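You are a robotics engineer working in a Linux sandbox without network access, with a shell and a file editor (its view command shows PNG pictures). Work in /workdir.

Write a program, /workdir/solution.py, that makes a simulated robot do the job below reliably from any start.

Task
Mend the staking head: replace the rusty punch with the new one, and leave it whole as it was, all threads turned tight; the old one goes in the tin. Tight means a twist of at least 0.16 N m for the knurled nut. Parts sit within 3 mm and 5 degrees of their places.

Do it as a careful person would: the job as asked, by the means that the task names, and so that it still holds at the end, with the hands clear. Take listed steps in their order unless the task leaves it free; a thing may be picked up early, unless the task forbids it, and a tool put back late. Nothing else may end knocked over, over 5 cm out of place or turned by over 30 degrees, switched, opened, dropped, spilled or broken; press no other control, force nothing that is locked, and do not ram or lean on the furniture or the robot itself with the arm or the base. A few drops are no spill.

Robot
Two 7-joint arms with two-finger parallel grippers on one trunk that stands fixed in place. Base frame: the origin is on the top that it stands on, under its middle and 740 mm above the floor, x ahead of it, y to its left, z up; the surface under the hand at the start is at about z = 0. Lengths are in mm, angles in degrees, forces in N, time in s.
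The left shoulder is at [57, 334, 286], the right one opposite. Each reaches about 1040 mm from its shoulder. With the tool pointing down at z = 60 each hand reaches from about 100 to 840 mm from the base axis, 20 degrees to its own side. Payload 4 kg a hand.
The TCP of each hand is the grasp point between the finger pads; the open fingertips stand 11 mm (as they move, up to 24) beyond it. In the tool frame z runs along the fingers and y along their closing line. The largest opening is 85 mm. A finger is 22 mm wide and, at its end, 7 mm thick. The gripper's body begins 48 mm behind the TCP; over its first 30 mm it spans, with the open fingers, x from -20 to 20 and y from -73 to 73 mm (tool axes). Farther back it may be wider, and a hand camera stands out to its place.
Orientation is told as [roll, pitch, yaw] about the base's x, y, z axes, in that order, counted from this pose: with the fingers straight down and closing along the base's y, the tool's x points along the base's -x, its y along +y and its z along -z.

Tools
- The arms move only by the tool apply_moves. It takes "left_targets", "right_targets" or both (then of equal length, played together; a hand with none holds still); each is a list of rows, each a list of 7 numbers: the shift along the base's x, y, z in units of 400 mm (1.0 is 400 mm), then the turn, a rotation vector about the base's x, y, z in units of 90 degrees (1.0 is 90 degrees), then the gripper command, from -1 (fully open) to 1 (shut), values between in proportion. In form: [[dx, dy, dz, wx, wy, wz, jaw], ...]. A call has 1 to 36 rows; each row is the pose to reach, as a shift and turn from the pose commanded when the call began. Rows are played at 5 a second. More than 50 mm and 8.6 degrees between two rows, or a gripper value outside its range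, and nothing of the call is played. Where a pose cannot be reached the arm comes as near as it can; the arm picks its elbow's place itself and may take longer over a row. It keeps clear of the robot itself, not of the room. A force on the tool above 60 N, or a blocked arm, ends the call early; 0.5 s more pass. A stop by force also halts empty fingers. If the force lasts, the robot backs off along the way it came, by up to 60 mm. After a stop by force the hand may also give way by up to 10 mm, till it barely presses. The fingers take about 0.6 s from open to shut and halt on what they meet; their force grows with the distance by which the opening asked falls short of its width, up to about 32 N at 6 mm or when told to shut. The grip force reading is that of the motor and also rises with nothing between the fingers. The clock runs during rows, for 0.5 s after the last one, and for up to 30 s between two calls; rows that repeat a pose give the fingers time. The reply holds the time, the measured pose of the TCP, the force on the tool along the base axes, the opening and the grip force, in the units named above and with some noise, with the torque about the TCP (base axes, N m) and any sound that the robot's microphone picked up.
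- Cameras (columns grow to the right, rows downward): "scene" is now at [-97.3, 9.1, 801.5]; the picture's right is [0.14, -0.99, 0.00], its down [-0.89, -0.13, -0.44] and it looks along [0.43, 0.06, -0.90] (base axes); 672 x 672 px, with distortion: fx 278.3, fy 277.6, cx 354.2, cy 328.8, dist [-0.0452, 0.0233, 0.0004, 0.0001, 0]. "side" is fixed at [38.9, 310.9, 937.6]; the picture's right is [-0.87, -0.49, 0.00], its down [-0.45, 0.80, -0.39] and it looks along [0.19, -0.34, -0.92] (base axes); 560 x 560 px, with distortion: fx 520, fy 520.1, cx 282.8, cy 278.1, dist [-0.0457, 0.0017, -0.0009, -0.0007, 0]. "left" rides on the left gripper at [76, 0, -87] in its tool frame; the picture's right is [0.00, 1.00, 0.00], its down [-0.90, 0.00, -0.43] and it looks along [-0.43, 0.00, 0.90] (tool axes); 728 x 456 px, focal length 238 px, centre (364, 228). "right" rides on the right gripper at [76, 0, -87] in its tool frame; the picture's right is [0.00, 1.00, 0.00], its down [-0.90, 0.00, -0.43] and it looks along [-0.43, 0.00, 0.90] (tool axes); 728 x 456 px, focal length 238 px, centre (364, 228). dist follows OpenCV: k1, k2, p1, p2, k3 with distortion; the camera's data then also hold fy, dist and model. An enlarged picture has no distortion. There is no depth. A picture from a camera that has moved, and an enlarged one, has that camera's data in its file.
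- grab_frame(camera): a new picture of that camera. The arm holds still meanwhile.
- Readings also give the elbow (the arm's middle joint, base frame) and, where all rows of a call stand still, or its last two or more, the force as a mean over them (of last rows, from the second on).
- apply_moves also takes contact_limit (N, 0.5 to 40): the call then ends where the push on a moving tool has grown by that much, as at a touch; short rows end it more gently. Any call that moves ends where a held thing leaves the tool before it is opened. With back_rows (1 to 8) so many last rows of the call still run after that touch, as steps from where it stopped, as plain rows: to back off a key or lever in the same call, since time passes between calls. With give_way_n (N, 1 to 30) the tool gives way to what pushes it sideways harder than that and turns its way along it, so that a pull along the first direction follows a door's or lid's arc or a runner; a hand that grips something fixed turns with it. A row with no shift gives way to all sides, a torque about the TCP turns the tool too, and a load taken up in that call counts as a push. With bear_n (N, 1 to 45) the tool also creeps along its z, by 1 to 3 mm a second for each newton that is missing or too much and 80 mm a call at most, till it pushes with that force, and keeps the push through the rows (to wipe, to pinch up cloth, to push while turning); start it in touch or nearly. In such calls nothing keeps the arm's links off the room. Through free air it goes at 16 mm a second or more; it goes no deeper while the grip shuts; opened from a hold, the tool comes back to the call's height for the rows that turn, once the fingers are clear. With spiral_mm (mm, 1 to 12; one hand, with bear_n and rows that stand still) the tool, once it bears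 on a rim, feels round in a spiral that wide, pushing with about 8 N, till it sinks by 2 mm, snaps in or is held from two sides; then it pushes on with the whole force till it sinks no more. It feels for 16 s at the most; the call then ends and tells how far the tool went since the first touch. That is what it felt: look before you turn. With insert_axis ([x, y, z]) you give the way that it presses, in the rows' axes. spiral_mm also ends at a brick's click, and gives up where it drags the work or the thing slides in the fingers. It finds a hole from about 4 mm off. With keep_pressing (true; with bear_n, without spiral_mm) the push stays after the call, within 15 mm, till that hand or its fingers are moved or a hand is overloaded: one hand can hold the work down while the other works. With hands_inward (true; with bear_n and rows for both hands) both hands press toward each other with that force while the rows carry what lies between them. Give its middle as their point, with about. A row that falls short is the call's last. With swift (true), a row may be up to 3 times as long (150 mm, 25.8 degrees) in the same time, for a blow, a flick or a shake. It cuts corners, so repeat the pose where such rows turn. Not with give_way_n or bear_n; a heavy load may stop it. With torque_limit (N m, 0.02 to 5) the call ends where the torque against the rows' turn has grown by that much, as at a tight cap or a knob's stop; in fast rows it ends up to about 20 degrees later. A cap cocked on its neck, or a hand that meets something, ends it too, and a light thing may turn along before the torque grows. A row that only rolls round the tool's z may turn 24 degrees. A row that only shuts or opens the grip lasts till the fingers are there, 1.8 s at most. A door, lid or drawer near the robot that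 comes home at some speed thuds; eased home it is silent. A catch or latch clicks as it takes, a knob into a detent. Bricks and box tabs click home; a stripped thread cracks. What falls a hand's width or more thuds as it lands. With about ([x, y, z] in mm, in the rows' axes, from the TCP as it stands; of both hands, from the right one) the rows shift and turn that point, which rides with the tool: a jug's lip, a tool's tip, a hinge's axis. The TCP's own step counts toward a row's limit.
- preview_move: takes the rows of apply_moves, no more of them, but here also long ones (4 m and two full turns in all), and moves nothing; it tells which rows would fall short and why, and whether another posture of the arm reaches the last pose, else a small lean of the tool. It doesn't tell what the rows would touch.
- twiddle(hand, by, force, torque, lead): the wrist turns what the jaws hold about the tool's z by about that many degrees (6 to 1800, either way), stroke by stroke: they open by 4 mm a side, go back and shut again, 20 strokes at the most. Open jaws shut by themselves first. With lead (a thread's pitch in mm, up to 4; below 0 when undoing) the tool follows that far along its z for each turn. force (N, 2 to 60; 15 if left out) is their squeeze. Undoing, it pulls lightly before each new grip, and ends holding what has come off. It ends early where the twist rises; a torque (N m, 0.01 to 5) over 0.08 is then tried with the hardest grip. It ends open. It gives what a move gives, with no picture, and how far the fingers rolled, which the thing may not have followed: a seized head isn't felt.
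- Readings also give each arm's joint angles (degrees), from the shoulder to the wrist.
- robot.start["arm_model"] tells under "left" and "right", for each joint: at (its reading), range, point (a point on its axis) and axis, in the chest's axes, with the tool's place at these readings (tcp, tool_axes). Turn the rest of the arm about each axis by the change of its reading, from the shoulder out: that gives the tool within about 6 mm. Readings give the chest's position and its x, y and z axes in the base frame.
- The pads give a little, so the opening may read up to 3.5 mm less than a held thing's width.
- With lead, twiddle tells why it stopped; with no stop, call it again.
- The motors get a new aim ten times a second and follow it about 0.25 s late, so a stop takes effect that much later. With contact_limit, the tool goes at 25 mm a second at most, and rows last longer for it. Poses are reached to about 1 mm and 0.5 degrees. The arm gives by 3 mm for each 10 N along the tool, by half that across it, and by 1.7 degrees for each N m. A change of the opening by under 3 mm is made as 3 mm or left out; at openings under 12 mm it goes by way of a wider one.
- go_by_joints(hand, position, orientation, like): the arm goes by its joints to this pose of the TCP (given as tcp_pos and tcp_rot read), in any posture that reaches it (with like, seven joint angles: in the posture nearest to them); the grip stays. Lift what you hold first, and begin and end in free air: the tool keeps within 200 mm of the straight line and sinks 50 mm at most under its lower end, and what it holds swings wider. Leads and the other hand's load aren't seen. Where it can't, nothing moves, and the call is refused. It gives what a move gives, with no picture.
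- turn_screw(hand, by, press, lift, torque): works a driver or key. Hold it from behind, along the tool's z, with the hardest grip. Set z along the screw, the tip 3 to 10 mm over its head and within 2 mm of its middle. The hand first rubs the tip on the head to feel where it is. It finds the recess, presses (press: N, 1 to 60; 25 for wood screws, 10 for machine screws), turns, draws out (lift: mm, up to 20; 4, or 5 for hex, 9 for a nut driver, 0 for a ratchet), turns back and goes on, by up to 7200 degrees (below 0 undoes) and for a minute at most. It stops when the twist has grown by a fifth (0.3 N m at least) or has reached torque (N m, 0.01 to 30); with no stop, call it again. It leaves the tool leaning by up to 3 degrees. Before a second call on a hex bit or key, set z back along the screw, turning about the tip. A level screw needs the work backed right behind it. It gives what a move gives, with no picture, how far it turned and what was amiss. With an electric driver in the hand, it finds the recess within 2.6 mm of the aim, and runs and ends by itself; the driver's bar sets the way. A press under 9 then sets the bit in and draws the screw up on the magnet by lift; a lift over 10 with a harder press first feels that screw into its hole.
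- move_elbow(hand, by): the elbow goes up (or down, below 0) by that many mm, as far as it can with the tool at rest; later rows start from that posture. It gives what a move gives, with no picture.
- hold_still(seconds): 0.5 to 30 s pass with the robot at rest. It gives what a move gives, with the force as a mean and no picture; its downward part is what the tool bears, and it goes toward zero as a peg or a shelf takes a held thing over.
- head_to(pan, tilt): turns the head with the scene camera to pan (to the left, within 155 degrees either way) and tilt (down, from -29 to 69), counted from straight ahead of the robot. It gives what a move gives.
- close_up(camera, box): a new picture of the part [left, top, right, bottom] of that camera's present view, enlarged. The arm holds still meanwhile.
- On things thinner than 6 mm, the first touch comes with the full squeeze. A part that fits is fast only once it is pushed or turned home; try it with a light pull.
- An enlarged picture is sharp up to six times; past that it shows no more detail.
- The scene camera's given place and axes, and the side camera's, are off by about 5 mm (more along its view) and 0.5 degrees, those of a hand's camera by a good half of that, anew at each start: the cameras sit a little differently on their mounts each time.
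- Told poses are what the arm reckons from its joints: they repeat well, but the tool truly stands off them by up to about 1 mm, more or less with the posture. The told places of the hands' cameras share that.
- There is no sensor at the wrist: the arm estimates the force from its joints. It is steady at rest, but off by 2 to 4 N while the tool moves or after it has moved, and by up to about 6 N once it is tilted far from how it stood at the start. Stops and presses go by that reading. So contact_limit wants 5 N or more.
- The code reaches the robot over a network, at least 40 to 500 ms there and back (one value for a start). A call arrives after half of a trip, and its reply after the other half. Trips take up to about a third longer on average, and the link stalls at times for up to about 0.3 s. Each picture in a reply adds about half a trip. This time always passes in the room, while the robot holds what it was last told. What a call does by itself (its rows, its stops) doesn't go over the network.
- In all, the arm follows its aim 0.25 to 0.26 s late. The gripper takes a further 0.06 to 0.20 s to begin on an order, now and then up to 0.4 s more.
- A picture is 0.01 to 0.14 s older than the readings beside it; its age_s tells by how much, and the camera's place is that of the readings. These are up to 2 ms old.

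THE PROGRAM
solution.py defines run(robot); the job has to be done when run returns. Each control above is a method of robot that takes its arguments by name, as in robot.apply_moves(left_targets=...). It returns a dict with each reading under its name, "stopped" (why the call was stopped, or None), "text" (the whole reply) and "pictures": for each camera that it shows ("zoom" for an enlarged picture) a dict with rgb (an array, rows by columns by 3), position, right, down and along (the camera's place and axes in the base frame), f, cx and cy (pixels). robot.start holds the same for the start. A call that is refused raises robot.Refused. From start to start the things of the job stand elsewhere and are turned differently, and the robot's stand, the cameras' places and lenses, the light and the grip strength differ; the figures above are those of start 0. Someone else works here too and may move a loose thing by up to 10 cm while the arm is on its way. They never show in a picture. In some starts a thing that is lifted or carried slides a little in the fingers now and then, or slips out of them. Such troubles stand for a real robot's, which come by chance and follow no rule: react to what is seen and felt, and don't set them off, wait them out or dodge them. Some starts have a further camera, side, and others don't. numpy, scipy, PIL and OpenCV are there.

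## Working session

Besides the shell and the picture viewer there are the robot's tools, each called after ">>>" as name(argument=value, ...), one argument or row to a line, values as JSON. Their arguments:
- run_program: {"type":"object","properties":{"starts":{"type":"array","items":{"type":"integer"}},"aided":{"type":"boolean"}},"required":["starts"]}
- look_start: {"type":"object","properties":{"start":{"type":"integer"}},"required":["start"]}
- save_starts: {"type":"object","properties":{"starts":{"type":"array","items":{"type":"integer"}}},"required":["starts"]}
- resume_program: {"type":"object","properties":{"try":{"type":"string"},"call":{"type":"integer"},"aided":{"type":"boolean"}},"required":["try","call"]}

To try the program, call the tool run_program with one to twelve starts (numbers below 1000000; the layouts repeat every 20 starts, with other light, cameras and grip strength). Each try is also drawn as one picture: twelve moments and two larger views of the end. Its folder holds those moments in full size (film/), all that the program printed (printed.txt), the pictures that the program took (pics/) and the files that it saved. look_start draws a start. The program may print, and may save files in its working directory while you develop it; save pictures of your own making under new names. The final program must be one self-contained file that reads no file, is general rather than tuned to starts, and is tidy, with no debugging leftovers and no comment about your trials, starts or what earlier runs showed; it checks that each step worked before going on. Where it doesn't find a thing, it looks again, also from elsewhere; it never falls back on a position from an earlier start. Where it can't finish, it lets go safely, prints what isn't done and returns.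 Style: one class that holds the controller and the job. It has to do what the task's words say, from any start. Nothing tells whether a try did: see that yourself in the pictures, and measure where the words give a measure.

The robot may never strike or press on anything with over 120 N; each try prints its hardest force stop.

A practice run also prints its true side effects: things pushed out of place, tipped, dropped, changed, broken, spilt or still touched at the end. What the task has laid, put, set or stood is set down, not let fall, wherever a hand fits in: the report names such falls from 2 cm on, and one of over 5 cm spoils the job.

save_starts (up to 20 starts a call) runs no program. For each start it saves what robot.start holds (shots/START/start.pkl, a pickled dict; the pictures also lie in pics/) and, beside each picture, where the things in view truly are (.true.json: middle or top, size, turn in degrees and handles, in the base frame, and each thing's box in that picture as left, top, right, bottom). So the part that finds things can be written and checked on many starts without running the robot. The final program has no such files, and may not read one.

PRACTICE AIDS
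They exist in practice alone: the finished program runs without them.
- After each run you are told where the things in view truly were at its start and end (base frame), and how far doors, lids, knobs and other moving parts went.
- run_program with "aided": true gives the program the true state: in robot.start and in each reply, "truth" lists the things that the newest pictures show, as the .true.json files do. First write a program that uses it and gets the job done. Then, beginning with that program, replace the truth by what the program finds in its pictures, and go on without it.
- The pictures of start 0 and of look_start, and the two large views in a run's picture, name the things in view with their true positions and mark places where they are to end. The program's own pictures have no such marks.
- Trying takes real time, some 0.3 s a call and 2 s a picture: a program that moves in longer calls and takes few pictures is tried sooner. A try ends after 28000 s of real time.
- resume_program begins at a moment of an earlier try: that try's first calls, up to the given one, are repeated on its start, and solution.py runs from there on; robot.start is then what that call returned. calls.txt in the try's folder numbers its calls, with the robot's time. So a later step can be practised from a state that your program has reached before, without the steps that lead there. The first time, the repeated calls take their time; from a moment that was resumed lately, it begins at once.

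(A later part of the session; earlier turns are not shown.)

```bash
cd /workdir; sed -n 330,700p dev/core.py
```

```text
        """A part is no longer where it was known to be."""
        self.places[part] = None
        if part in self.stack:
            self.stack.remove(part)

    def locate(self, part):
        if part in self.stack:
            return self.places.get(part) or (self.head + UP * PARTS[part].seat, LEVEL)
        if self.places.get(part) is None:
            self.places[part] = self.search(part)
        return self.places[part]

    def in_tin(self, pose):
        return self.distance(self.tin, self.middle(OLD, pose)[:2]) < -5 and pose[0][2] < TIN_TOP + 30

    # ------------------------------------------------------------------ geometry of grips

    @staticmethod
    def frame(stance):
        return Rotation.from_euler('yz', [stance[4], stance[3]], degrees=True).as_matrix() @ TOOL_DOWN

    @staticmethod
    def raised(stance, by):
        return stance + [0, 0, by, 0, 0]

    @staticmethod
    def wrap(angle):
        return (angle + 180) % 360 - 180

    @staticmethod
    def axes_along(axis):
        z = axis / np.linalg.norm(axis)
        x = np.cross(LEVEL[np.abs(z).argmin()], z)
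        x /= np.linalg.norm(x)
        return np.column_stack([x, np.cross(z, x), z])

    @staticmethod
    def tip(width):
        """How far the fingertips stand beyond the TCP: they swing on 57.5 mm links."""
        return -33.3 + np.sqrt(57.5 ** 2 - (width / 2 - 5.6) ** 2)

    @staticmethod
    def middle(part, pose):
        return pose[0] + pose[1][:, 2] * PARTS[part].length / 2

    @staticmethod
    def resting_pitch(in_tool):
        """The pitch to set a held part down with, and how many quarter turns that leaves it from upright."""
        axis = in_tool[1][:, 2]
        upright = np.degrees(np.arctan2(axis[0], -axis[2]))
        for quarters in (0, 1, -1, 2):
            pitch = Mender.wrap(upright + 90 * quarters)
            if PITCH_RANGE[0] <= pitch <= PITCH_RANGE[1]:
                return pitch, abs(quarters)

    def pad_reach(self, axes, width, direction):
        """How far the pads stand out from the TCP in a direction."""
        along = direction @ axes
        return ((PAD.half - PAD.corner) * abs(along[0]) + (self.tip(width) - PAD.corner) * along[2] + PAD.corner)

    def grip_stance(self, part, pose, yaw, pitch):
        spec, axis = PARTS[part], pose[1][:, 2]
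        axes = self.frame([0, 0, 0, yaw, pitch])
        depth = self.pad_reach(axes, 2 * spec.radius, -UP)
        if abs(axis[2]) > 0.7:
            corner = np.clip(-pitch / 30, -1, 1) * (PAD.half - PAD.corner)
            offset = axes @ [corner, 0, self.tip(2 * spec.radius) - PAD.corner]
            middle = self.middle(part, pose)
            return np.r_[middle[:2] - offset[:2], middle[2] - spec.length / 2 + spec.grip + depth, yaw, pitch]
        at = pose[0] + axis * (spec.side_grip + self.pad_reach(axes, 2 * spec.radius, -axis))
        return np.r_[at[:2], at[2] - spec.radius + max(1.5, spec.radius - 12) + depth, yaw, pitch]

    def yaw_across(self, pose, yaw):
        """The yaw nearest to a given one at which the fingers close square to a part."""
        axis = pose[1][:, 2]
        if abs(axis[2]) > 0.7:
            return yaw
        return yaw + self.wrap(2 * (np.degrees(np.arctan2(axis[1], axis[0])) - yaw)) / 2

    def held_pose(self, stance):
        axes = self.frame(stance)
        return stance[:3] + axes @ self.held.pose[0], axes @ self.held.pose[1]

    def bottom(self, part, pose):
        spec, rise = PARTS[part], pose[1][2, 2]
        return pose[0][2] + min(rise, 0) * spec.length - spec.radius * np.sqrt(max(1 - rise ** 2, 0))

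    def settled(self, part, pose, ground):
        """The pose in which a part comes to rest when it is let go just above the ground."""
        spec, axis = PARTS[part], pose[1][:, 2]
        standing = abs(axis[2]) > 0.7
        axes = self.axes_along(axis * ([0, 0, 1] if standing else [1, 1, 0]))
        middle = np.r_[self.middle(part, pose)[:2], ground + (spec.length / 2 if standing else spec.radius)]
        return middle - axes[:, 2] * spec.length / 2, axes

    def lowest(self, stance):
        """The height of the lowest point of the hand and of what it holds."""
        low = stance[2] - self.pad_reach(self.frame(stance), 2 * PARTS[self.held.part].radius if self.held else 20, -UP)
        return min(low, self.bottom(self.held.part, self.held_pose(stance))) if self.held else low

    def stances_over(self, spot, ground, pitch, yaws=range(0, 360, 20)):
        """Stances in which the held part rests on the ground with its middle over a spot."""
        stances = []
        for yaw in yaws:
            stance = np.array([0, 0, 0, yaw, pitch], float)
            middle = self.middle(self.held.part, self.held_pose(stance))
            stances.append(stance + [*(spot - middle[:2]), ground - self.lowest(stance), 0, 0])
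        return stances

    # ------------------------------------------------------------------ room to work

    @staticmethod
    def prism(at, top, half=(0, 0), radius=0, yaw=0, hollow=False):
        c, s = np.cos(np.radians(yaw)), np.sin(np.radians(yaw))
        return Record(at=np.array(at[:2], float), top=top, half=np.array(half, float), radius=radius,
                      axes=np.array([[c, -s], [s, c]]), hollow=hollow)

    @staticmethod
    def distance(prism, xy):
        """Signed distance from the footprint of a prism."""
        q = np.abs((xy - prism.at) @ prism.axes) - prism.half
        return np.linalg.norm(q.clip(0), axis=-1) + q.max(-1).clip(None, 0) - prism.radius

    @staticmethod
    def on_map(layer, xy):
        index = np.clip(np.round((xy - MAP[0, 0]) / CELL).astype(int), 0, np.array(layer.shape) - 1)
        return layer[index[..., 0], index[..., 1]]

    def prism_of(self, part, pose):
        spec, axis, middle = PARTS[part], pose[1][:, 2], self.middle(part, pose)
        if abs(axis[2]) > 0.7:
            return self.prism(middle, middle[2] + spec.length / 2, radius=spec.radius)
        return self.prism(middle, middle[2] + spec.radius, (spec.length / 2, spec.radius),
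                          yaw=np.degrees(np.arctan2(axis[1], axis[0])))

    def stack_top(self):
        return max([HOLDER_TOP] + [PARTS[part].seat + PARTS[part].length for part in self.stack])

    def platforms(self):
        """Flat tops that a part can lie on, besides the bench."""
        floor = Record(**{**vars(self.tin), 'top': TIN_FLOOR, 'hollow': False})
        return [self.prism(self.head, PLATE_TOP, (60, 60), yaw=self.head_yaw), self.block, floor,
                self.prism(self.head, BODY_TOP, (26, 26), yaw=self.head_yaw)]

    def obstacles(self, but=None, on_head=False):
        prisms = self.platforms() + [self.tin, self.prism((0, 0), 900, radius=55), self.prism((35, 0), 120, (40, 28))]
        prisms += [self.prism(shoulder, 420, radius=55) for shoulder in self.shoulders.values()]
        if not on_head:
            prisms += [self.prism(self.head, 75, radius=19), self.prism(self.head, self.stack_top(), radius=max(
                [10] + [PARTS[part].radius for part in self.stack]))]
        return prisms + [self.prism_of(part, pose) for part, pose in self.places.items()
                         if pose is not None and part != but and part not in self.stack]

    def hand_points(self, opening):
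        """Points on the fingers, the links, the camera and the wrist, in the tool frame."""
        z, y = self.tip(opening), opening / 2
        boxes = (((-10, y, z - 36), (10, y + 7, z - 1)), ((-7, y + 13, z - 36), (7, y + 13, z - 7)),
                 ((-15, y, z - 36), (15, y + 24, z - 36)), ((-20, 5, z - 50), (20, 58 + 0.2 * opening, z - 50)),
                 ((-20, 5, -80), (20, 58 + 0.2 * opening, -80)), ((60, 6, -120), (100, 18, -76)),
                 ((40, 6, -115), (80, 46, -115)))
        points = [np.stack(np.meshgrid(*[np.linspace(a, b, int(np.ceil((b - a) / 10)) + 1) for a, b in zip(*box)]),
                           -1).reshape(-1, 3) for box in boxes]
        points += [[(43 * np.cos(a), 43 * np.sin(a), -back) for a in np.radians(range(0, 181, 20))
                    for back in range(75, 350, 25)]]
        points = np.vstack(points)
        return np.vstack([points, points * [1, -1, 1]])

    def gap(self, points, prisms):
        """The least distance of points from the prisms and from the leaflet."""
        gaps = [np.maximum(self.on_map(self.leaflet, points[:, :2]), points[:, 2] - 275).min()]
        for prism in prisms:
            flat = self.distance(prism, points[:, :2])
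            gaps.append(np.maximum(np.abs(flat + 2) - 2 if prism.hollow else flat, points[:, 2] - prism.top).min())
        return min(gaps)

    def clearance(self, stance, part, opening, on_head=False):
        floor = self.lowest(stance)
        prisms = [prism for prism in self.obstacles(part, on_head or part in self.stack) if prism.top > floor + 0.3]
        return self.gap(stance[:3] + self.hand_points(opening) @ self.frame(stance).T, prisms)

    def strain(self, hand, stance):
        """How far the wrist is outside the comfortable range from its shoulder."""
        span = np.linalg.norm(stance[:3] - WRIST * self.frame(stance)[:, 2] - self.shoulders[hand])
        return max(300 - span, span - 600, 0) + 200 * (span < 250 or span > 715)

    def easy_yaw(self, hand, at):
        """The yaw that leaves the last joint in the middle of its range."""
        away = np.array(at[:2]) - self.shoulders[hand][:2]
        return np.degrees(np.arctan2(away[1], away[0])) + 180

    def rate(self, hand, stance, part=None, opening=30, on_head=False):
        """The cost of a stance: lower is roomier, straighter and easier to reach."""
        gap = self.clearance(stance, part, opening, on_head)
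        if gap < 1:
            return np.inf
        twist = abs(self.wrap(stance[3] - self.easy_yaw(hand, stance)))
        return (2 * max(30 - gap, 0) + 10 * max(6 - gap, 0) + max(0.7 * stance[4], -1.6 * stance[4])
                + 0.1 * twist + max(twist - 130, 0) + 0.6 * self.strain(hand, stance))

    def spots(self):
        """Free places on the bench, near the head and in reach, each with its cost."""
        xy = MAP[::5, ::5].reshape(-1, 2)
        room = np.min([self.on_map(self.free, xy)] + [self.distance(prism, xy) for prism in self.obstacles()], 0)
        span = np.linalg.norm(xy - self.shoulders[self.hand][:2], axis=1)
        cost = (2 * (65 - room).clip(0) + 0.1 * np.linalg.norm(xy - self.head[:2], axis=1)
                + 0.5 * np.maximum(300 - span, span - 600).clip(0) + 0.5 * (120 - xy[:, 0]).clip(0))
        cost[room < 28] = np.inf
        spots = []
        while len(spots) < 6 and np.isfinite(cost.min()):
            spots.append((cost.min(), xy[cost.argmin()]))
            cost[np.linalg.norm(xy - spots[-1][1], axis=1) < 40] = np.inf
        return spots

    # ------------------------------------------------------------------ motion

    def call(self, name, **arguments):
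        try:
            reply = getattr(self.robot, name)(**arguments)
        except self.robot.Refused as refusal:
            raise RuntimeError(f'{name} was refused: {refusal}') from refusal
        if 'left_tcp_pos' in reply:
            self.readings = reply
        if self.held and ('left the tool' in (reply['stopped'] or '') or self.width() < 1.5):
            part, self.held = self.held.part, None
            self.call('hold_still', seconds=2)
            raise RuntimeError(f'the {part} left the fingers')
        return reply

    def width(self):
        return self.readings[f'{self.hand}_grip_width']

    def stance(self):
        _, pitch, yaw = self.readings[f'{self.hand}_tcp_rot']
        return np.array([*self.readings[f'{self.hand}_tcp_pos'], yaw, pitch], float)

    def tool(self):
        turn = Rotation.from_euler('xyz', self.readings[f'{self.hand}_tcp_rot'], degrees=True)
        return self.stance()[:3], turn.as_matrix() @ TOOL_DOWN

    def between(self, goals, step, turn):
        """Stances from the present one through the goals, each yaw reached by the shorter way."""
        path = [self.stance()]
        for goal in goals:
            change = goal - path[-1]
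            change[3] = self.wrap(change[3])
            count = int(max(np.linalg.norm(change[:3]) / step, np.linalg.norm(change[3:]) / turn)) + 1
            path += list(path[-1] + np.outer(np.arange(1, count + 1) / count, change))
        return path[1:]

    def rows(self, path):
        origin, axes = self.tool()
        jaw = 1 - 2 * self.openings[self.hand] / WIDE_OPEN
        return {f'{self.hand}_targets': [
            np.r_[(stance[:3] - origin) / 400,
                  Rotation.from_matrix(self.frame(stance) @ axes.T).as_rotvec(degrees=True) / 90, jaw].tolist()
            for stance in path]}

    def move(self, goals, step=40, **options):
        """Go through the goals; tell whether a touch ended the move."""
        self.parked.discard(self.hand)
        path = self.between(goals, step, 7.5)
        while path:
            count = 36 if np.ptp([stance[3] for stance in path[:36]]) < 160 else 22
            rows, path = path[:count], path[count:]
            stopped = self.call('apply_moves', **self.rows(rows), **options)['stopped']
            if stopped and options:
                return True
            if stopped or np.linalg.norm(self.stance()[:3] - rows[-1][:3]) > 12:
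                raise RuntimeError(f'the {self.hand} arm stopped short ({stopped or "out of reach"})')
        return False

    def lower(self, goal, force, slack=1.5):
        """Go straight down till a touch; tell whether it got to within the slack of the goal."""
        for _ in range(3):
            start = self.stance()[2]
            self.move([np.r_[goal[:2], start, goal[3:]], goal], step=2 if self.held else 4, contact_limit=force)
            if self.stance()[2] < goal[2] + slack:
                return True
            if self.stance()[2] > start - 1.5 or force > 10:
                break
        return False

    def fingers(self, opening):
        self.openings[self.hand] = opening
        self.stay()

    def stay(self, **options):
        row = [0] * 6 + [1 - 2 * self.openings[self.hand] / WIDE_OPEN]
        self.call('apply_moves', **{f'{self.hand}_targets': [row] * 2}, **options)

    def clear_height(self, stance):
        return stance[2] + CLEAR_HEIGHT - self.lowest(stance)

    def rise(self):
        if not self.held and self.openings[self.hand] == 0:
            self.fingers(min(max(self.width() + 18, 32), WIDE_OPEN))
        now = self.stance()
        if now[2] < self.clear_height(now):
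            self.move([np.r_[now[:2], self.clear_height(now), now[3:]]], step=20)

    def route(self, goal, onward=()):
        """A way to a stance above everything on the bench that the arm can follow, or None."""
        now = self.stance()
        height = max(self.clear_height(now), self.clear_height(goal))
        side = 1 if self.hand == 'right' else -1
        drift = self.wrap(self.easy_yaw(self.hand, goal) - self.easy_yaw(self.hand, now))
        roll = self.readings[f'{self.hand}_joint angles'][6] - side * drift
        turn = self.wrap(goal[3] - now[3])
        turn = min((turn - 360, turn, turn + 360), key=lambda option: abs(roll + side * option))
        first = np.r_[now[:2], max(now[2], height), now[3:]]
        last = np.r_[goal[:2], max(goal[2], height), now[3] + turn, goal[4]]
        for bend in (0, 120):
            goals = [first + (last - first) * share + [bend * (0 < share < 1), 0, 0, 0, 0]
                     for share in (0, 1 / 3, 2 / 3, 1)] + [goal]
            text = self.call('preview_move', **self.rows(self.between(goals + list(onward), 300, 60)))['text']
            if 'every row is in reach' in text:
                return goals
            if 'no clear posture' in text:
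                break
        return None

    def go_best(self, options, lift, back=0, opening=None, required=True):
        """Go over the cheapest stance that the arm reaches; return where the hand hovers."""
        for cost, stance in sorted(options, key=lambda option: option[0])[:30]:
            if not np.isfinite(cost):
                break
            hover = self.raised(stance, lift)
            hover[:2] += back * np.array([np.cos(np.radians(stance[3])), np.sin(np.radians(stance[3]))])
            goals = self.route(hover, [self.raised(stance, lift), stance])
            if goals:
                self.move(goals[:-1])
                if opening is not None:
                    self.openings[self.hand] = opening
                self.move(goals[-1:], step=25)
                return hover
        if required:
            raise RuntimeError('no clear way leads there')
        return None

    def go_with_best_hand(self, options, lift, opening):
        price = {hand: min(cost for cost, _ in options[hand]) + 25 * (hand != self.hand) for hand in options}
        for hand in sorted(price, key=price.get):
            if np.isfinite(price[hand]):
                self.use(hand)
                hover = self.go_best(options[hand], lift, opening=opening, required=False)
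                if hover is not None:
                    return hover
        raise RuntimeError('neither hand gets there')

    def use(self, hand):
        if hand != self.hand:
            self.park()
            self.hand = hand
        if hand not in self.mounts:
            self.calibrate()

    def park(self):
        if self.hand in self.parked:
            return
        self.rise()
        at = np.array([380, np.sign(self.shoulders[self.hand][1]) * 470, 380])
        goals = self.route(np.r_[at, self.easy_yaw(self.hand, at), 0])
        if goals:
            self.move(goals)
        else:
            now = self.stance()
            self.move([self.raised(now, max(340 - now[2], 0))])
            self.call('go_by_joints', hand=self.hand, position=at.tolist(),
                      orientation=[0, 0, float(self.wrap(self.easy_yaw(self.hand, at)))])
        self.parked.add(self.hand)
```

```bash
cd /workdir; sed -n 700,1100p dev/core.py; cat dev/harness.py dev/mk.sh dev/ed.py dev/ds.py
```

```text
    def park_both(self):
        working = self.hand
        for hand in sorted(self.shoulders, key=lambda name: -abs(self.readings[f'{name}_tcp_pos'][1])):
            self.hand = hand
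            self.park()
        self.hand = working

    # ------------------------------------------------------------------ pictures

    def picture(self, camera, box=None):
        """A picture with its camera; a hand camera's place is corrected by its calibration."""
        if box is None:
            data = self.call('grab_frame', camera=camera)['pictures'][camera]
        else:
            data = self.call('close_up', camera=camera, box=[float(edge) for edge in box])['pictures']['zoom']
        view = Record(rgb=np.ascontiguousarray(data['rgb']), f=data['f'], centre=np.array([data['cx'], data['cy']]) - 0.5,
                      eye=np.array(data['position'], float), tool=None, near=None, width=self.width(),
                      axes=np.array([data['right'], data['down'], data['along']], float))
        if camera in self.mounts:
            axes = Rotation.from_matrix(view.axes.T @ CAMERA_AXES).as_matrix()
            view.tool = (view.eye - axes @ CAMERA_AT, axes)
            view.eye, view.axes = view.tool[0] + axes @ self.mounts[camera][0], self.mounts[camera][1] @ axes.T
        return view

    def close_view(self, point, size):
        """An enlarged picture from the hand that shows so many mm round a point."""
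        origin, axes = self.tool()
        at, looks = self.mounts[self.hand]
        local = looks @ ((point - origin) @ axes - at)
        lens = self.robot.start['pictures'][self.hand]
        frame = np.array(lens['rgb'].shape[1::-1], float)
        half = np.clip(size * lens['f'] * np.linalg.norm(local) / local[2] ** 2, 42, frame[1] / 2) * frame / frame[1]
        middle = np.clip(local[:2] / local[2] * lens['f'] + [lens['cx'], lens['cy']], half, frame - half)
        return self.picture(self.hand, [*(middle - half), *(middle + half)])

    def scene_view(self):
        self.park_both()
        lens = self.robot.start['pictures']['scene']
        half = 0.55 * lens['f']
        view = self.picture('scene', [lens['cx'] - half, lens['cy'] - half, lens['cx'] + half, lens['cy'] + half])
        view.eye[:2] += self.scene_error
        return view

    @staticmethod
    def project(view, points):
        local = (points - view.eye) @ view.axes.T
        return local[..., :2] / local[..., 2:].clip(1) * view.f + view.centre

    def flatten(self, view, image, height):
        """An image of a view laid on the map, as if all in it were at one height."""
        pixels = self.project(view, np.dstack([MAP, np.full(MAP.shape[:2], height)])).astype(np.float32)
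        return cv2.remap(image, pixels[..., 0], pixels[..., 1], cv2.INTER_LINEAR)

    @staticmethod
    def coloured(view, colour):
        hsv = cv2.cvtColor(cv2.blur(view.rgb, (3, 3)), cv2.COLOR_RGB2HSV).astype(np.float32)
        low, high = COLOURS['bench']
        bench = (hsv[..., 0] > low[0]) & (hsv[..., 0] < high[0]) & (hsv[..., 1] > low[1])
        hsv[..., 2] /= np.median(hsv[..., 2][bench]) if bench.mean() > 0.03 else 100
        return np.float32(cv2.inRange(hsv, *COLOURS[colour]) > 0)

    @staticmethod
    def ring_mean(layer, inner, outer):
        span = np.arange(-int(outer / CELL), int(outer / CELL) + 1) * CELL
        radius = np.hypot(*np.meshgrid(span, span))
        kernel = np.float32((radius >= inner) & (radius <= outer))
        return cv2.filter2D(np.float32(layer), -1, kernel / kernel.sum())

    # ------------------------------------------------------------------ the layout of the bench

    def find_layout(self):
        """Look from the head, and from other angles as long as something is missing."""
        self.park_both()
        self.head = self.tin = self.block = None
        for pan, tilt in ((0, 69), (35, 66), (-35, 66), (0, 52)):
            self.call('head_to', pan=pan, tilt=tilt)
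            view = self.scene_view()
            if self.head is None:
                self.find_head(view)
            if self.head is not None:
                self.tin = self.tin or self.find_tin(view)
                self.block = self.block or self.find_block(view)
                if self.tin and self.block:
                    break
        else:
            raise RuntimeError('not all of them are in view')
        self.map_bench(view)
        seen_at = self.head[:2].copy()
        if not self.look_from_above(self.head + UP * 120, on_head=True) or self.see_on_head(CAP, 28) is None:
            raise RuntimeError('the hand camera does not see the cap')
        self.scene_error += self.head[:2] - seen_at
        view.eye[:2] += self.head[:2] - seen_at
        self.map_bench(view)
        self.first_view = view
        self.places[NEW] = (np.r_[self.block.at, BLOCK_FLOOR], LEVEL)

    def find_head(self, view):
        """The yellow cap that stands over a dark plate with bench round it."""
        yellow = self.coloured(view, 'yellow')
        cap = self.flatten(view, yellow, 72) * self.flatten(view, yellow, 148)
        plate = self.flatten(view, self.coloured(view, 'slate'), PLATE_TOP)
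        bench = self.flatten(view, self.coloured(view, 'bench'), 0)
        score = self.ring_mean(cap, 0, 21) * self.ring_mean(plate, 42, 56) * self.ring_mean(bench, 92, 104)
        if score.max() > 0.15:
            at = MAP[np.unravel_index(score.argmax(), score.shape)]
            at = MAP[(cap > 0.5) & (np.linalg.norm(MAP - at, axis=2) < 35)].mean(0)
            offsets = (MAP - at) @ [1, 1j]
            corners = (np.abs(offsets) > 62) & (np.abs(offsets) < 84)
            self.head_yaw = np.degrees(np.angle((plate * np.exp(4j * np.angle(offsets)))[corners].sum())) / 4 + 45
            self.head = np.r_[at, 0.0]

    def rectangles(self, view, colour, top, closing):
        """The footprints of upright things of one colour: (middle, sides with the longer first, yaw)."""
        mask = self.coloured(view, colour)
        layer = np.uint8(self.flatten(view, mask, 0) * self.flatten(view, mask, top) > 0.5)
        layer = cv2.morphologyEx(layer, cv2.MORPH_OPEN, np.ones((2, 2), np.uint8))
        count, labels = cv2.connectedComponents(cv2.dilate(layer, np.ones((closing, closing), np.uint8)))
        for label in range(1, count):
            points = MAP[(labels == label) & (layer > 0)]
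            if len(points) > 300:
                middle, sides, yaw = cv2.minAreaRect(np.float32(points))
                yield np.array(middle), np.sort(sides)[::-1], yaw + 90 * (sides[0] < sides[1])

    def find_tin(self, view):
        for middle, sides, yaw in self.rectangles(view, 'orange', TIN_TOP, 15):
            if np.abs(sides - [130, 100]).max() < 22:
                return self.prism(middle, TIN_TOP, (55, 40), 10, yaw, hollow=True)
        return None

    def find_block(self, view):
        """A white block of the right size with bench round it."""
        bench = self.ring_mean(self.flatten(view, self.coloured(view, 'bench'), 0), 54, 64)
        found = [(np.abs(sides - [70, 60]).max() + 30 * (1 - self.on_map(bench, middle)), middle, yaw)
                 for middle, sides, yaw in self.rectangles(view, 'white', BLOCK_TOP, 3)]
        misfit, middle, yaw = min(found, key=lambda entry: entry[0], default=(np.inf, None, None))
        return self.prism(middle, BLOCK_TOP, (35, 30), yaw=yaw) if misfit < 30 else None

    def find_tin_from_hand(self):
        for lift in (0, 110, 100):
            if lift:
                self.move([self.raised(self.stance(), lift)])
            tin = self.find_tin(self.picture(self.hand))
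            if tin:
                self.tin = tin
                return
        raise RuntimeError('the tin is not seen from the hand')

    def map_bench(self, view):
        """Note the tin, the block, the bare bench and the leaflet: a big white sheet that shows the cap."""
        self.tin, self.block = self.find_tin(view) or self.tin, self.find_block(view) or self.block
        bench = np.uint8(self.ring_mean(self.flatten(view, self.coloured(view, 'bench'), 0), 0, 4) > 0.5)
        self.free = cv2.distanceTransform(bench, cv2.DIST_L2, 3) * CELL
        yellow = self.flatten(view, self.coloured(view, 'yellow'), 0)
        white = np.uint8(self.flatten(view, self.coloured(view, 'white'), 0) > 0.5)
        white[np.linalg.norm(MAP - self.head[:2], axis=2) < 90] = 0
        outside = np.ones_like(white)
        for contour in cv2.findContours(cv2.morphologyEx(white, cv2.MORPH_CLOSE, np.ones((3, 3), np.uint8)),
                                        cv2.RETR_EXTERNAL, cv2.CHAIN_APPROX_SIMPLE)[0]:
            sheet = cv2.fillPoly(np.zeros_like(white), [contour], 1) > 0
            if sheet.sum() * CELL ** 2 > 15000 and yellow[sheet].sum() * CELL ** 2 > 400:
                outside[sheet] = 0
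        self.leaflet = cv2.distanceTransform(outside, cv2.DIST_L2, 3).clip(0, 500) * CELL

    # ------------------------------------------------------------------ finding a part again

    def search(self, part):
        """Look on the head, then over the whole bench, then from the hand behind and round the head."""
        if self.belongs_on_top(part):
            self.look_from_above(self.head + UP * 120, on_head=True)
            pose = self.see_on_head(part, 16)
            if pose is not None:
                self.stack.append(part)
                return pose
        view = self.scene_view()
        self.map_bench(view)
        for point in ([np.r_[self.block.at, BLOCK_TOP]] if part == NEW else []) + self.sightings(part, view, 4):
            if self.look_from_above(point):
                pose = self.identify(part, point)
                if pose is not None:
                    return pose
        for radius in (60, 200):
            for angle in np.radians([0, 90, -90, 180]):
                if self.look_from_above(self.head + [radius * np.cos(angle), radius * np.sin(angle), PLATE_TOP]):
                    for point in self.sightings(part, self.picture(self.hand), 4):
                        pose = self.identify(part, point)
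                        if pose is not None:
                            return pose
        raise RuntimeError(f'the {part} is not found')

    def belongs_on_top(self, part):
        return len(self.stack) == {OLD: 0, NEW: 0, COLLAR: 1, NUT: 2, CAP: 3}[part]

    def look_from_above(self, point, on_head=False):
        """Bring a hand camera to where it sees a point; tell whether that worked."""
        options = {hand: [] for hand in self.shoulders}
        for yaw in range(0, 360, 30):
            for pitch in (0, 25):
                stance = np.array([*point[:2], 0, yaw, pitch], float)
                stance[2] = self.clear_height(stance) + 15
                sight = np.linspace(stance[:3] + self.frame(stance) @ CAMERA_AT, point, 30)
                prisms = [prism for prism in self.obstacles(on_head=on_head) if prism.top > point[2] + 5]
                hidden = 3 * max(20 - self.gap(sight, prisms), 0)
                for hand, entries in options.items():
                    entries.append((self.rate(hand, stance, opening=70) + hidden, stance))
        try:
            self.go_with_best_hand(options, 0, 70)
        except RuntimeError:
            return False
        return True

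    def sightings(self, part, view, count):
        """The likeliest places of a part in a view: spots of its size that stand out and were not there at first."""
        spec = PARTS[part]
        height = spec.radius
        flat = self.flatten(view, view.rgb, height)
        usual = cv2.medianBlur(flat, 2 * int(spec.radius * 1.3 + 6) + 1)
        odd = self.unlike(flat, usual) * (0.3 + self.flatten(view, self.coloured(view, spec.colour), height))
        known = np.zeros(view.rgb.shape[:2], np.uint8)
        if view.tool is None:
            odd *= self.unlike(flat, self.flatten(view, self.first_view.rgb, height))
        else:
            known[int(0.64 * len(known)):] = 1
        solids = [self.prism_of(other, pose) for other, pose in self.places.items()
                  if pose is not None and other not in self.stack]
        spans = [(prism.at, 0, prism.top, prism.radius + prism.half.max()) for prism in solids]
        for at, low, high, radius in spans + [(self.head[:2], 75, 150, 23)]:
            ring = at + (radius + 3) * np.array([(np.cos(a), np.sin(a)) for a in np.radians(range(0, 360, 30))])
            outline = self.project(view, np.array([(*xy, z) for xy in ring for z in (low, high)]))
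            cv2.fillConvexPoly(known, cv2.convexHull(np.int32(outline.clip(-5000, 5000))), 1)
        odd *= self.flatten(view, 1 - np.float32(known), height) * (self.leaflet > 0)
        size = 0.7 * spec.radius / CELL
        score = cv2.GaussianBlur(odd, (0, 0), size) - cv2.GaussianBlur(odd, (0, 0), 4 * size)
        points = []
        while len(points) < count and score.max() > 0.02:
            at = MAP[np.unravel_index(score.argmax(), score.shape)]
            score[np.linalg.norm(MAP - at, axis=2) < 15 + spec.radius] = 0
            ray = (np.r_[at, height] - view.eye) / (height - view.eye[2])
            tops = [prism.top for prism in self.platforms()
                    if self.distance(prism, (view.eye + ray * (prism.top + height - view.eye[2]))[:2]) < 0]
            ground = max(tops, default=0)
            points.append(np.r_[(view.eye + ray * (ground + height - view.eye[2]))[:2], ground])
        return points

    @staticmethod
    def unlike(image, other):
        """From 0 to 1, how much two images differ beyond their exposure."""
        ratio = np.log((np.float32(image) + 20) / (np.float32(other) + 20))
        ratio -= np.median(ratio[image.max(2) > 0], 0)
        return np.clip((np.abs(ratio).max(2) - 0.1) / 0.25, 0, 1)

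    def identify(self, part, point):
        """The pose of a part near a point, whether it stands, stands on its head or lies; or None."""
        spec = PARTS[part]
        reach = 14 + spec.length / 4
        view = self.close_view(point + UP * spec.radius, reach + spec.length * 0.6)
        around = point[:2] + np.array([(0, 0), (12, 0), (-12, 0), (0, 12), (0, -12)])
        grounds = {max([0] + [prism.top for prism in self.platforms() if self.distance(prism, xy) < 0]) for xy in around}
        fits = []
        for ground in grounds:
            base = np.r_[point[:2], ground]
            kinds = [[(base, LEVEL)], [(base + UP * spec.radius - axis * spec.length / 2, self.axes_along(axis))
                                      for axis in ([np.cos(a), np.sin(a), 0] @ LEVEL for a in np.radians(range(0, 360, 10)))]]
            if part in (CAP, NUT):
                kinds.append([(base + UP * spec.length, self.axes_along(-UP))])
            if part == NEW and ground == BLOCK_TOP:
                kinds.append([(np.r_[point[:2], BLOCK_FLOOR], LEVEL)])
            fits += [self.fit_loose(view, part, poses, reach) for poses in kinds]
        pose, quality = max(fits, key=lambda fit: fit[1])
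        return pose if quality > FIT_OK else None

    # ------------------------------------------------------------------ measuring parts

    def see_loose(self, part, pose, reach):
        """The exact pose of a part that should be within reach of a given one, or None."""
        view = self.close_view(self.middle(part, pose), reach + PARTS[part].length * 0.45 + PARTS[part].radius)
        pose, quality = self.fit_loose(view, part, [pose], reach)
        return pose if quality > FIT_OK else None

    def fit_loose(self, view, part, poses, reach):
        spec, axis = PARTS[part], poses[0][1][:, 2]
        standing = abs(axis[2]) > 0.7
        turns = 0.01 * LEVEL[:2] if standing else np.array([0.15 * UP, 0.06 * np.cross(UP, axis)])
        sunk = part == NEW and standing and self.distance(self.block, poses[0][0][:2]) < 5
        model = Record(solids=[(spec.shape, 0)], others=[], floor=BLOCK_TOP if sunk else -np.inf)
        pose, quality = self.fit(view, model, poses, LEVEL[:2], reach, self.freedom(np.diag([3, 3, 1]), turns))
        if spec.shape == 'collar' and pose[1][2, 2] < -0.7:
            pose = (pose[0] + pose[1][:, 2] * spec.length, LEVEL)
        return pose, quality * self.colour_fits(view, part, pose)

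    def colour_fits(self, view, part, pose):
        """Whether a fitted part has its colour: this tells brass from screw heads and rust from steel."""
        spec = PARTS[part]
        if part == NUT:
            return True
        mask = np.zeros(view.rgb.shape[:2], np.uint8)
        ring = [(spec.radius * np.cos(a), spec.radius * np.sin(a), z)
                for a in np.radians(range(0, 360, 30)) for z in (0, min(spec.length, 5 * spec.radius))]
        outline = self.project(view, pose[0] + np.array(ring) @ pose[1].T)
        cv2.fillConvexPoly(mask, cv2.convexHull(np.int32(outline.clip(-5000, 5000))), 1)
        share = (self.coloured(view, 'orange' if part == NEW else spec.colour) * mask).sum() / max(mask.sum(), 1)
        return share < 0.6 if part == NEW else share > 0.15

    def view_of_head(self, reach=8):
        top = self.stack_top()
        return self.close_view(self.head + UP * (top + BODY_TOP) / 2, reach + 22 + 0.3 * (top - BODY_TOP))

    def find_axis(self, view, reach, covered_by=None):
        """Place the head by the holder and the parts that sit on it; tell whether that worked."""
        solids = [('holder', 0)] + [(PARTS[part].shape, PARTS[part].seat) for part in self.stack if part != covered_by]
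        others = [(PARTS[covered_by].shape, (self.head + UP * PARTS[covered_by].seat, LEVEL))] if covered_by else []
        if self.held:
            others.append((PARTS[self.held.part].shape, self.held_pose(self.stance())))
        model = Record(solids=solids, others=others, floor=-np.inf)
        pose, quality = self.fit(view, model, [(self.head * [1, 1, 0], LEVEL)], LEVEL[:2], reach,
                                 self.freedom(np.diag([3, 3, 1]), np.zeros((0, 3))))
        if quality > FIT_OK - 0.1:
            self.head = pose[0]
        return quality > FIT_OK - 0.1

    def see_on_head(self, part, reach=6):
        """The pose of a part on top of the head, or None if it is not there."""
        spec = PARTS[part]
        view = self.view_of_head(reach) if part in self.stack else self.close_view(self.head + UP * 112, 62)
        centred = part != CAP and self.find_axis(view, min(reach, 8), covered_by=part)
        below = [('holder', (self.head, LEVEL))]
        below += [(PARTS[other].shape, (self.head + UP * PARTS[other].seat, LEVEL)) for other in self.stack if other != part]
        model = Record(solids=[(spec.shape, 0)], others=below, floor=-np.inf)
        poses = [(self.head + UP * (spec.seat + rise), LEVEL) for rise in np.arange(0, 13, 1.5 if centred else 4)]
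        play = 0.4 if centred else 3
        pose, quality = self.fit(view, model, poses, LEVEL[:2], 0.5 if centred else reach,
                                 self.freedom(np.diag([play, play, 3]), 0.005 * LEVEL[:2]))
        if quality < FIT_OK or not self.colour_fits(view, part, pose):
            return None
        if not centred:
            self.head[:2] = pose[0][:2]
        return pose

    def check_hold(self):
        """See how the part sits in the fingers; tell whether it has slid."""
        part, spec = self.held.part, PARTS[self.held.part]
        view = self.close_view(self.middle(part, self.held_pose(self.stance())), 12 + spec.length * 0.4 + spec.radius)
        origin, axes = view.tool
        x, y, z = axes.T
        model = Record(solids=[(spec.shape, 0)], others=[], floor=-np.inf)
        expected = (origin + axes @ self.held.pose[0], axes @ self.held.pose[1])
        kept, kept_quality = self.fit(view, model, [expected], [x, z], 0.3, self.freedom([0.3 * x, 0.2 * y, 0.3 * z], [0.004 * y]))
        pivot = origin + z * (self.tip(view.width) - 6)
        turned = [(pivot + turn @ (expected[0] - pivot), turn @ expected[1])
                  for turn in Rotation.from_rotvec(np.outer(np.arange(-30, 31, 5), y), degrees=True).as_matrix()]
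        slid, slid_quality = self.fit(view, model, turned, [x, z], 12, self.freedom([2 * x, 0.2 * y, 2 * z], [0.05 * y]))
        has_slid = slid_quality > max(kept_quality + 0.1, FIT_OK - 0.1)
        pose = slid if has_slid else kept
        self.held.pose = ((pose[0] - origin) @ axes, self.axes_along(pose[1][:, 2] @ axes * [1, 0, 1]))
        return has_slid

    # ------------------------------------------------------------------ calibrating a hand camera

    def calibrate(self):
        """Find the camera's true place on the hand from how it sees the finger pads against the bench."""
        at = np.r_[max(self.head[0], 220), self.head[1] / 2, 235]
        options = []
        for yaw in range(0, 360, 30):
            behind = at[:2] + np.outer([130, 180, 230], [np.cos(np.radians(yaw)), np.sin(np.radians(yaw))])
            stance = np.r_[at, yaw, 0]
            options.append((self.rate(self.hand, stance) - self.on_map(self.free, behind).clip(0, 70).mean(), stance))
        for _ in range(3):
            yaw = self.go_best(options, 0)[3]
            views = []
            for opening, box in ((85, (189, 230, 539, 449)), (40, (252, 225, 476, 365)), (14, (252, 225, 476, 365))):
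                self.fingers(opening)
                views.append(self.picture(self.hand, box))
            mount, quality = self.fit_mount(views)
            if quality > FIT_OK:
                self.mounts[self.hand] = mount
                return
            options = [option for option in options if abs(self.wrap(option[1][3] - yaw)) > 45]
        raise RuntimeError(f'the {self.hand} camera does not see its fingers')

    def fit_mount(self, views):
        def edges(view, pose):
            points, tangents = self.pad_edges(view.width)
            return pose[0] + (points - CAMERA_AT) @ pose[1].T, tangents @ pose[1].T

        for view in views:
            view.eye, view.axes = CAMERA_AT, CAMERA_AXES
            self.find_edges(view)
        pose = (CAMERA_AT, LEVEL)
        for reach, count in ((12.5, 21), (1.5, 7)):
            shifts = self.grid(LEVEL, reach, count)
            score = sum(self.agreement(view, *edges(view, pose), shifts, max(2, reach / count * view.f / 100)) for view in views)
            pose = (pose[0] + shifts[score.argmax()], LEVEL)
        pose = self.refine(views, edges, pose, self.freedom(3 * LEVEL, 0.006 * LEVEL))
        quality = np.mean([self.agreement(view, *edges(view, pose)) for view in views])
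        return (CAMERA_AT + (CAMERA_AT - pose[0]) @ pose[1], CAMERA_AXES @ pose[1]), quality

    def pad_edges(self, width):
        """Points and tangents of the edges of the pads that their camera sees, in the tool frame."""
        end = self.tip(width) + 0.002 * width
        root, half, corner, y = end - PAD.length, PAD.half, PAD.corner, width / 2 + 0.075
        sight = CAMERA_AT[[0, 2]] - (half - corner, end - corner)


# ---- development harness
import time, pickle, traceback, os
class Dev(Mender):
    verbose = True
    def __init__(self, robot):
        super().__init__(robot); self.n = 0; self.logf = open('dev.log', 'w'); self.truth = {}; self.views = []; self.k = 0
    def log(self, *a):
        print(self.n, 't%.0f' % self.readings['clock'], self.hand[0], *a, file=self.logf, flush=True)
    def call(self, name, **kw):
        self.n += 1
        try:
            r = super().call(name, **kw)
        except RuntimeError as e:
            self.log(name, 'RAISED', e); raise
        for t in r.get('truth', []):
            if 'centre' in t: self.truth[t['name']] = t
        opts = {k: v for k, v in kw.items() if 'targets' not in k and k not in ('box', 'hand')}
        extra = [l for l in r['text'].split('\n') if l.startswith('heard') or 'reach' in l or 'short' in l or 'rolled' in l]
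        if name == 'preview_move':
            if 'every row' not in r['text']: self.log('preview', r['text'][22:200])
        elif name not in ('close_up', 'grab_frame'):
            self.log(name, np.round(self.stance(), 1).tolist(), 'w', self.width(), 'F', self.readings[self.hand + '_contact_force'], 'J7', self.readings[self.hand + '_joint angles'][6], opts or '', (r['stopped'] or '')[:70], extra or '')
        return r
    def picture(self, camera, box=None):
        v = super().picture(camera, box); self.k += 1; v.k = self.k
        d = dict(vars(v)); d['rgb'] = cv2.imencode('.jpg', v.rgb, [1, 97])[1]; d['truth'] = dict(self.truth); self.views.append(d)
        return v
    def fit(self, view, model, poses, directions, reach, freedom):
        t = time.process_time(); pose, q = super().fit(view, model, poses, directions, reach, freedom)
        self.log('  fit v%d' % view.k, [s for s, _ in model.solids], 'n', len(poses), 'reach', reach, 'at', np.round(pose[0], 1).tolist(), 'axis', np.round(pose[1][:, 2], 2).tolist(), 'moved', np.round(pose[0] - poses[len(poses) // 2 if len(poses) == 13 else 0][0], 1).tolist(), 'q %.2f' % q, '%.1fs' % (time.process_time() - t))
        self.views[view.k - 1].setdefault('fits', []).append(dict(model=vars(model), pose=pose, q=q, poses=poses, directions=directions, reach=reach, freedom=freedom, uv=self.project(view, self.model_edges(view, model, pose)[0])))
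        return pose, q
    def fit_mount(self, views):
        m, q = super().fit_mount(views); self.log('mount', np.round(m[0] - CAMERA_AT, 1), 'q %.2f' % q); return m, q
    def check_hold(self):
        s = super().check_hold(); self.log('hold', self.held.part, np.round(self.held.pose[0], 1), 'pitch %.1f' % self.resting_pitch(self.held.pose)[0], 'SLID' if s else '', self.truth.get(self.held.part, {}).get('centre', ''))
        if s: print('slid', self.held.part, self.n)
        return s
    def attempt(self, title, step, arguments):
        self.log('=====', title); return super().attempt(title, step, arguments)
    def find_layout(self):
        super().find_layout(); self.log('layout', np.round(self.head), round(self.head_yaw), np.round(self.tin.at), np.round(self.block.at))
    def sightings(self, part, view, count):
        p = super().sightings(part, view, count); self.log('sightings v%d' % view.k, part, np.round(p).tolist(), self.truth.get(part, '')); return p
    def search(self, part):
        print('search', part, self.n); self.log('SEARCH', part); p = super().search(part); self.log('found', np.round(p[0], 1), np.round(p[1][:, 2], 2), self.truth.get(part, '')); return p
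DEV = Dev
def run(robot):
    d = DEV(robot)
    try:
        d.run()
    except Exception:
        print(traceback.format_exc()[-900:])
    finally:
        pickle.dump(d.views, open('views.pkl', 'wb'))
cd /workdir/dev; cat core.py harness.py "$@" > ../solution.py; python3 -m pyflakes core.py 2>/dev/null; python3 -c "import ast;ast.parse(open('../solution.py').read())"
def rep(pairs, f='/workdir/dev/core.py'):
    s=open(f).read()
    for a,b in pairs:
        assert s.count(a)==1,(s.count(a),a[:80])
        s=s.replace(a,b)
    open(f,'w').write(s)
def method(name, new, f='/workdir/dev/core.py'):
    import re
    s=open(f).read()
    m=re.search(r'(    @staticmethod\n)?    def '+name+r'\(.*?\n(?=\n    (def |@static|# ---)|\n\ndef run)',s,re.S)
    assert m,name
    s=s[:m.start()]+(new.strip('\n')+'\n' if new.strip() else '')+s[m.end()+(0 if new.strip() else 1):]
    open(f,'w').write(s)
import pickle, cv2, numpy as np, glob
from PIL import Image, ImageDraw
def load(run):
    S = pickle.load(open(f'/workdir/runs/{run}/shots.pkl', 'rb'))
    for s in S:
        s['pic']['rgb'] = cv2.imdecode(s['pic']['rgb'], 1); s['run'] = run
    return S
def mont(ims, cols, sc=1.0, out='/tmp/m.png', labels=None):
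    ims = [Image.fromarray(i) for i in ims]
    ims = [i.resize((int(i.width*sc), int(i.height*sc)), Image.LANCZOS) for i in ims]
    w = max(i.width for i in ims); h = max(i.height for i in ims)
    M = Image.new('RGB', (w*cols, h*((len(ims)+cols-1)//cols)))
    for k, i in enumerate(ims):
        if labels: ImageDraw.Draw(i).text((3, 3), labels[k], fill=(255, 0, 255))
        M.paste(i, ((k % cols)*w, (k//cols)*h))
    M.save(out)
```

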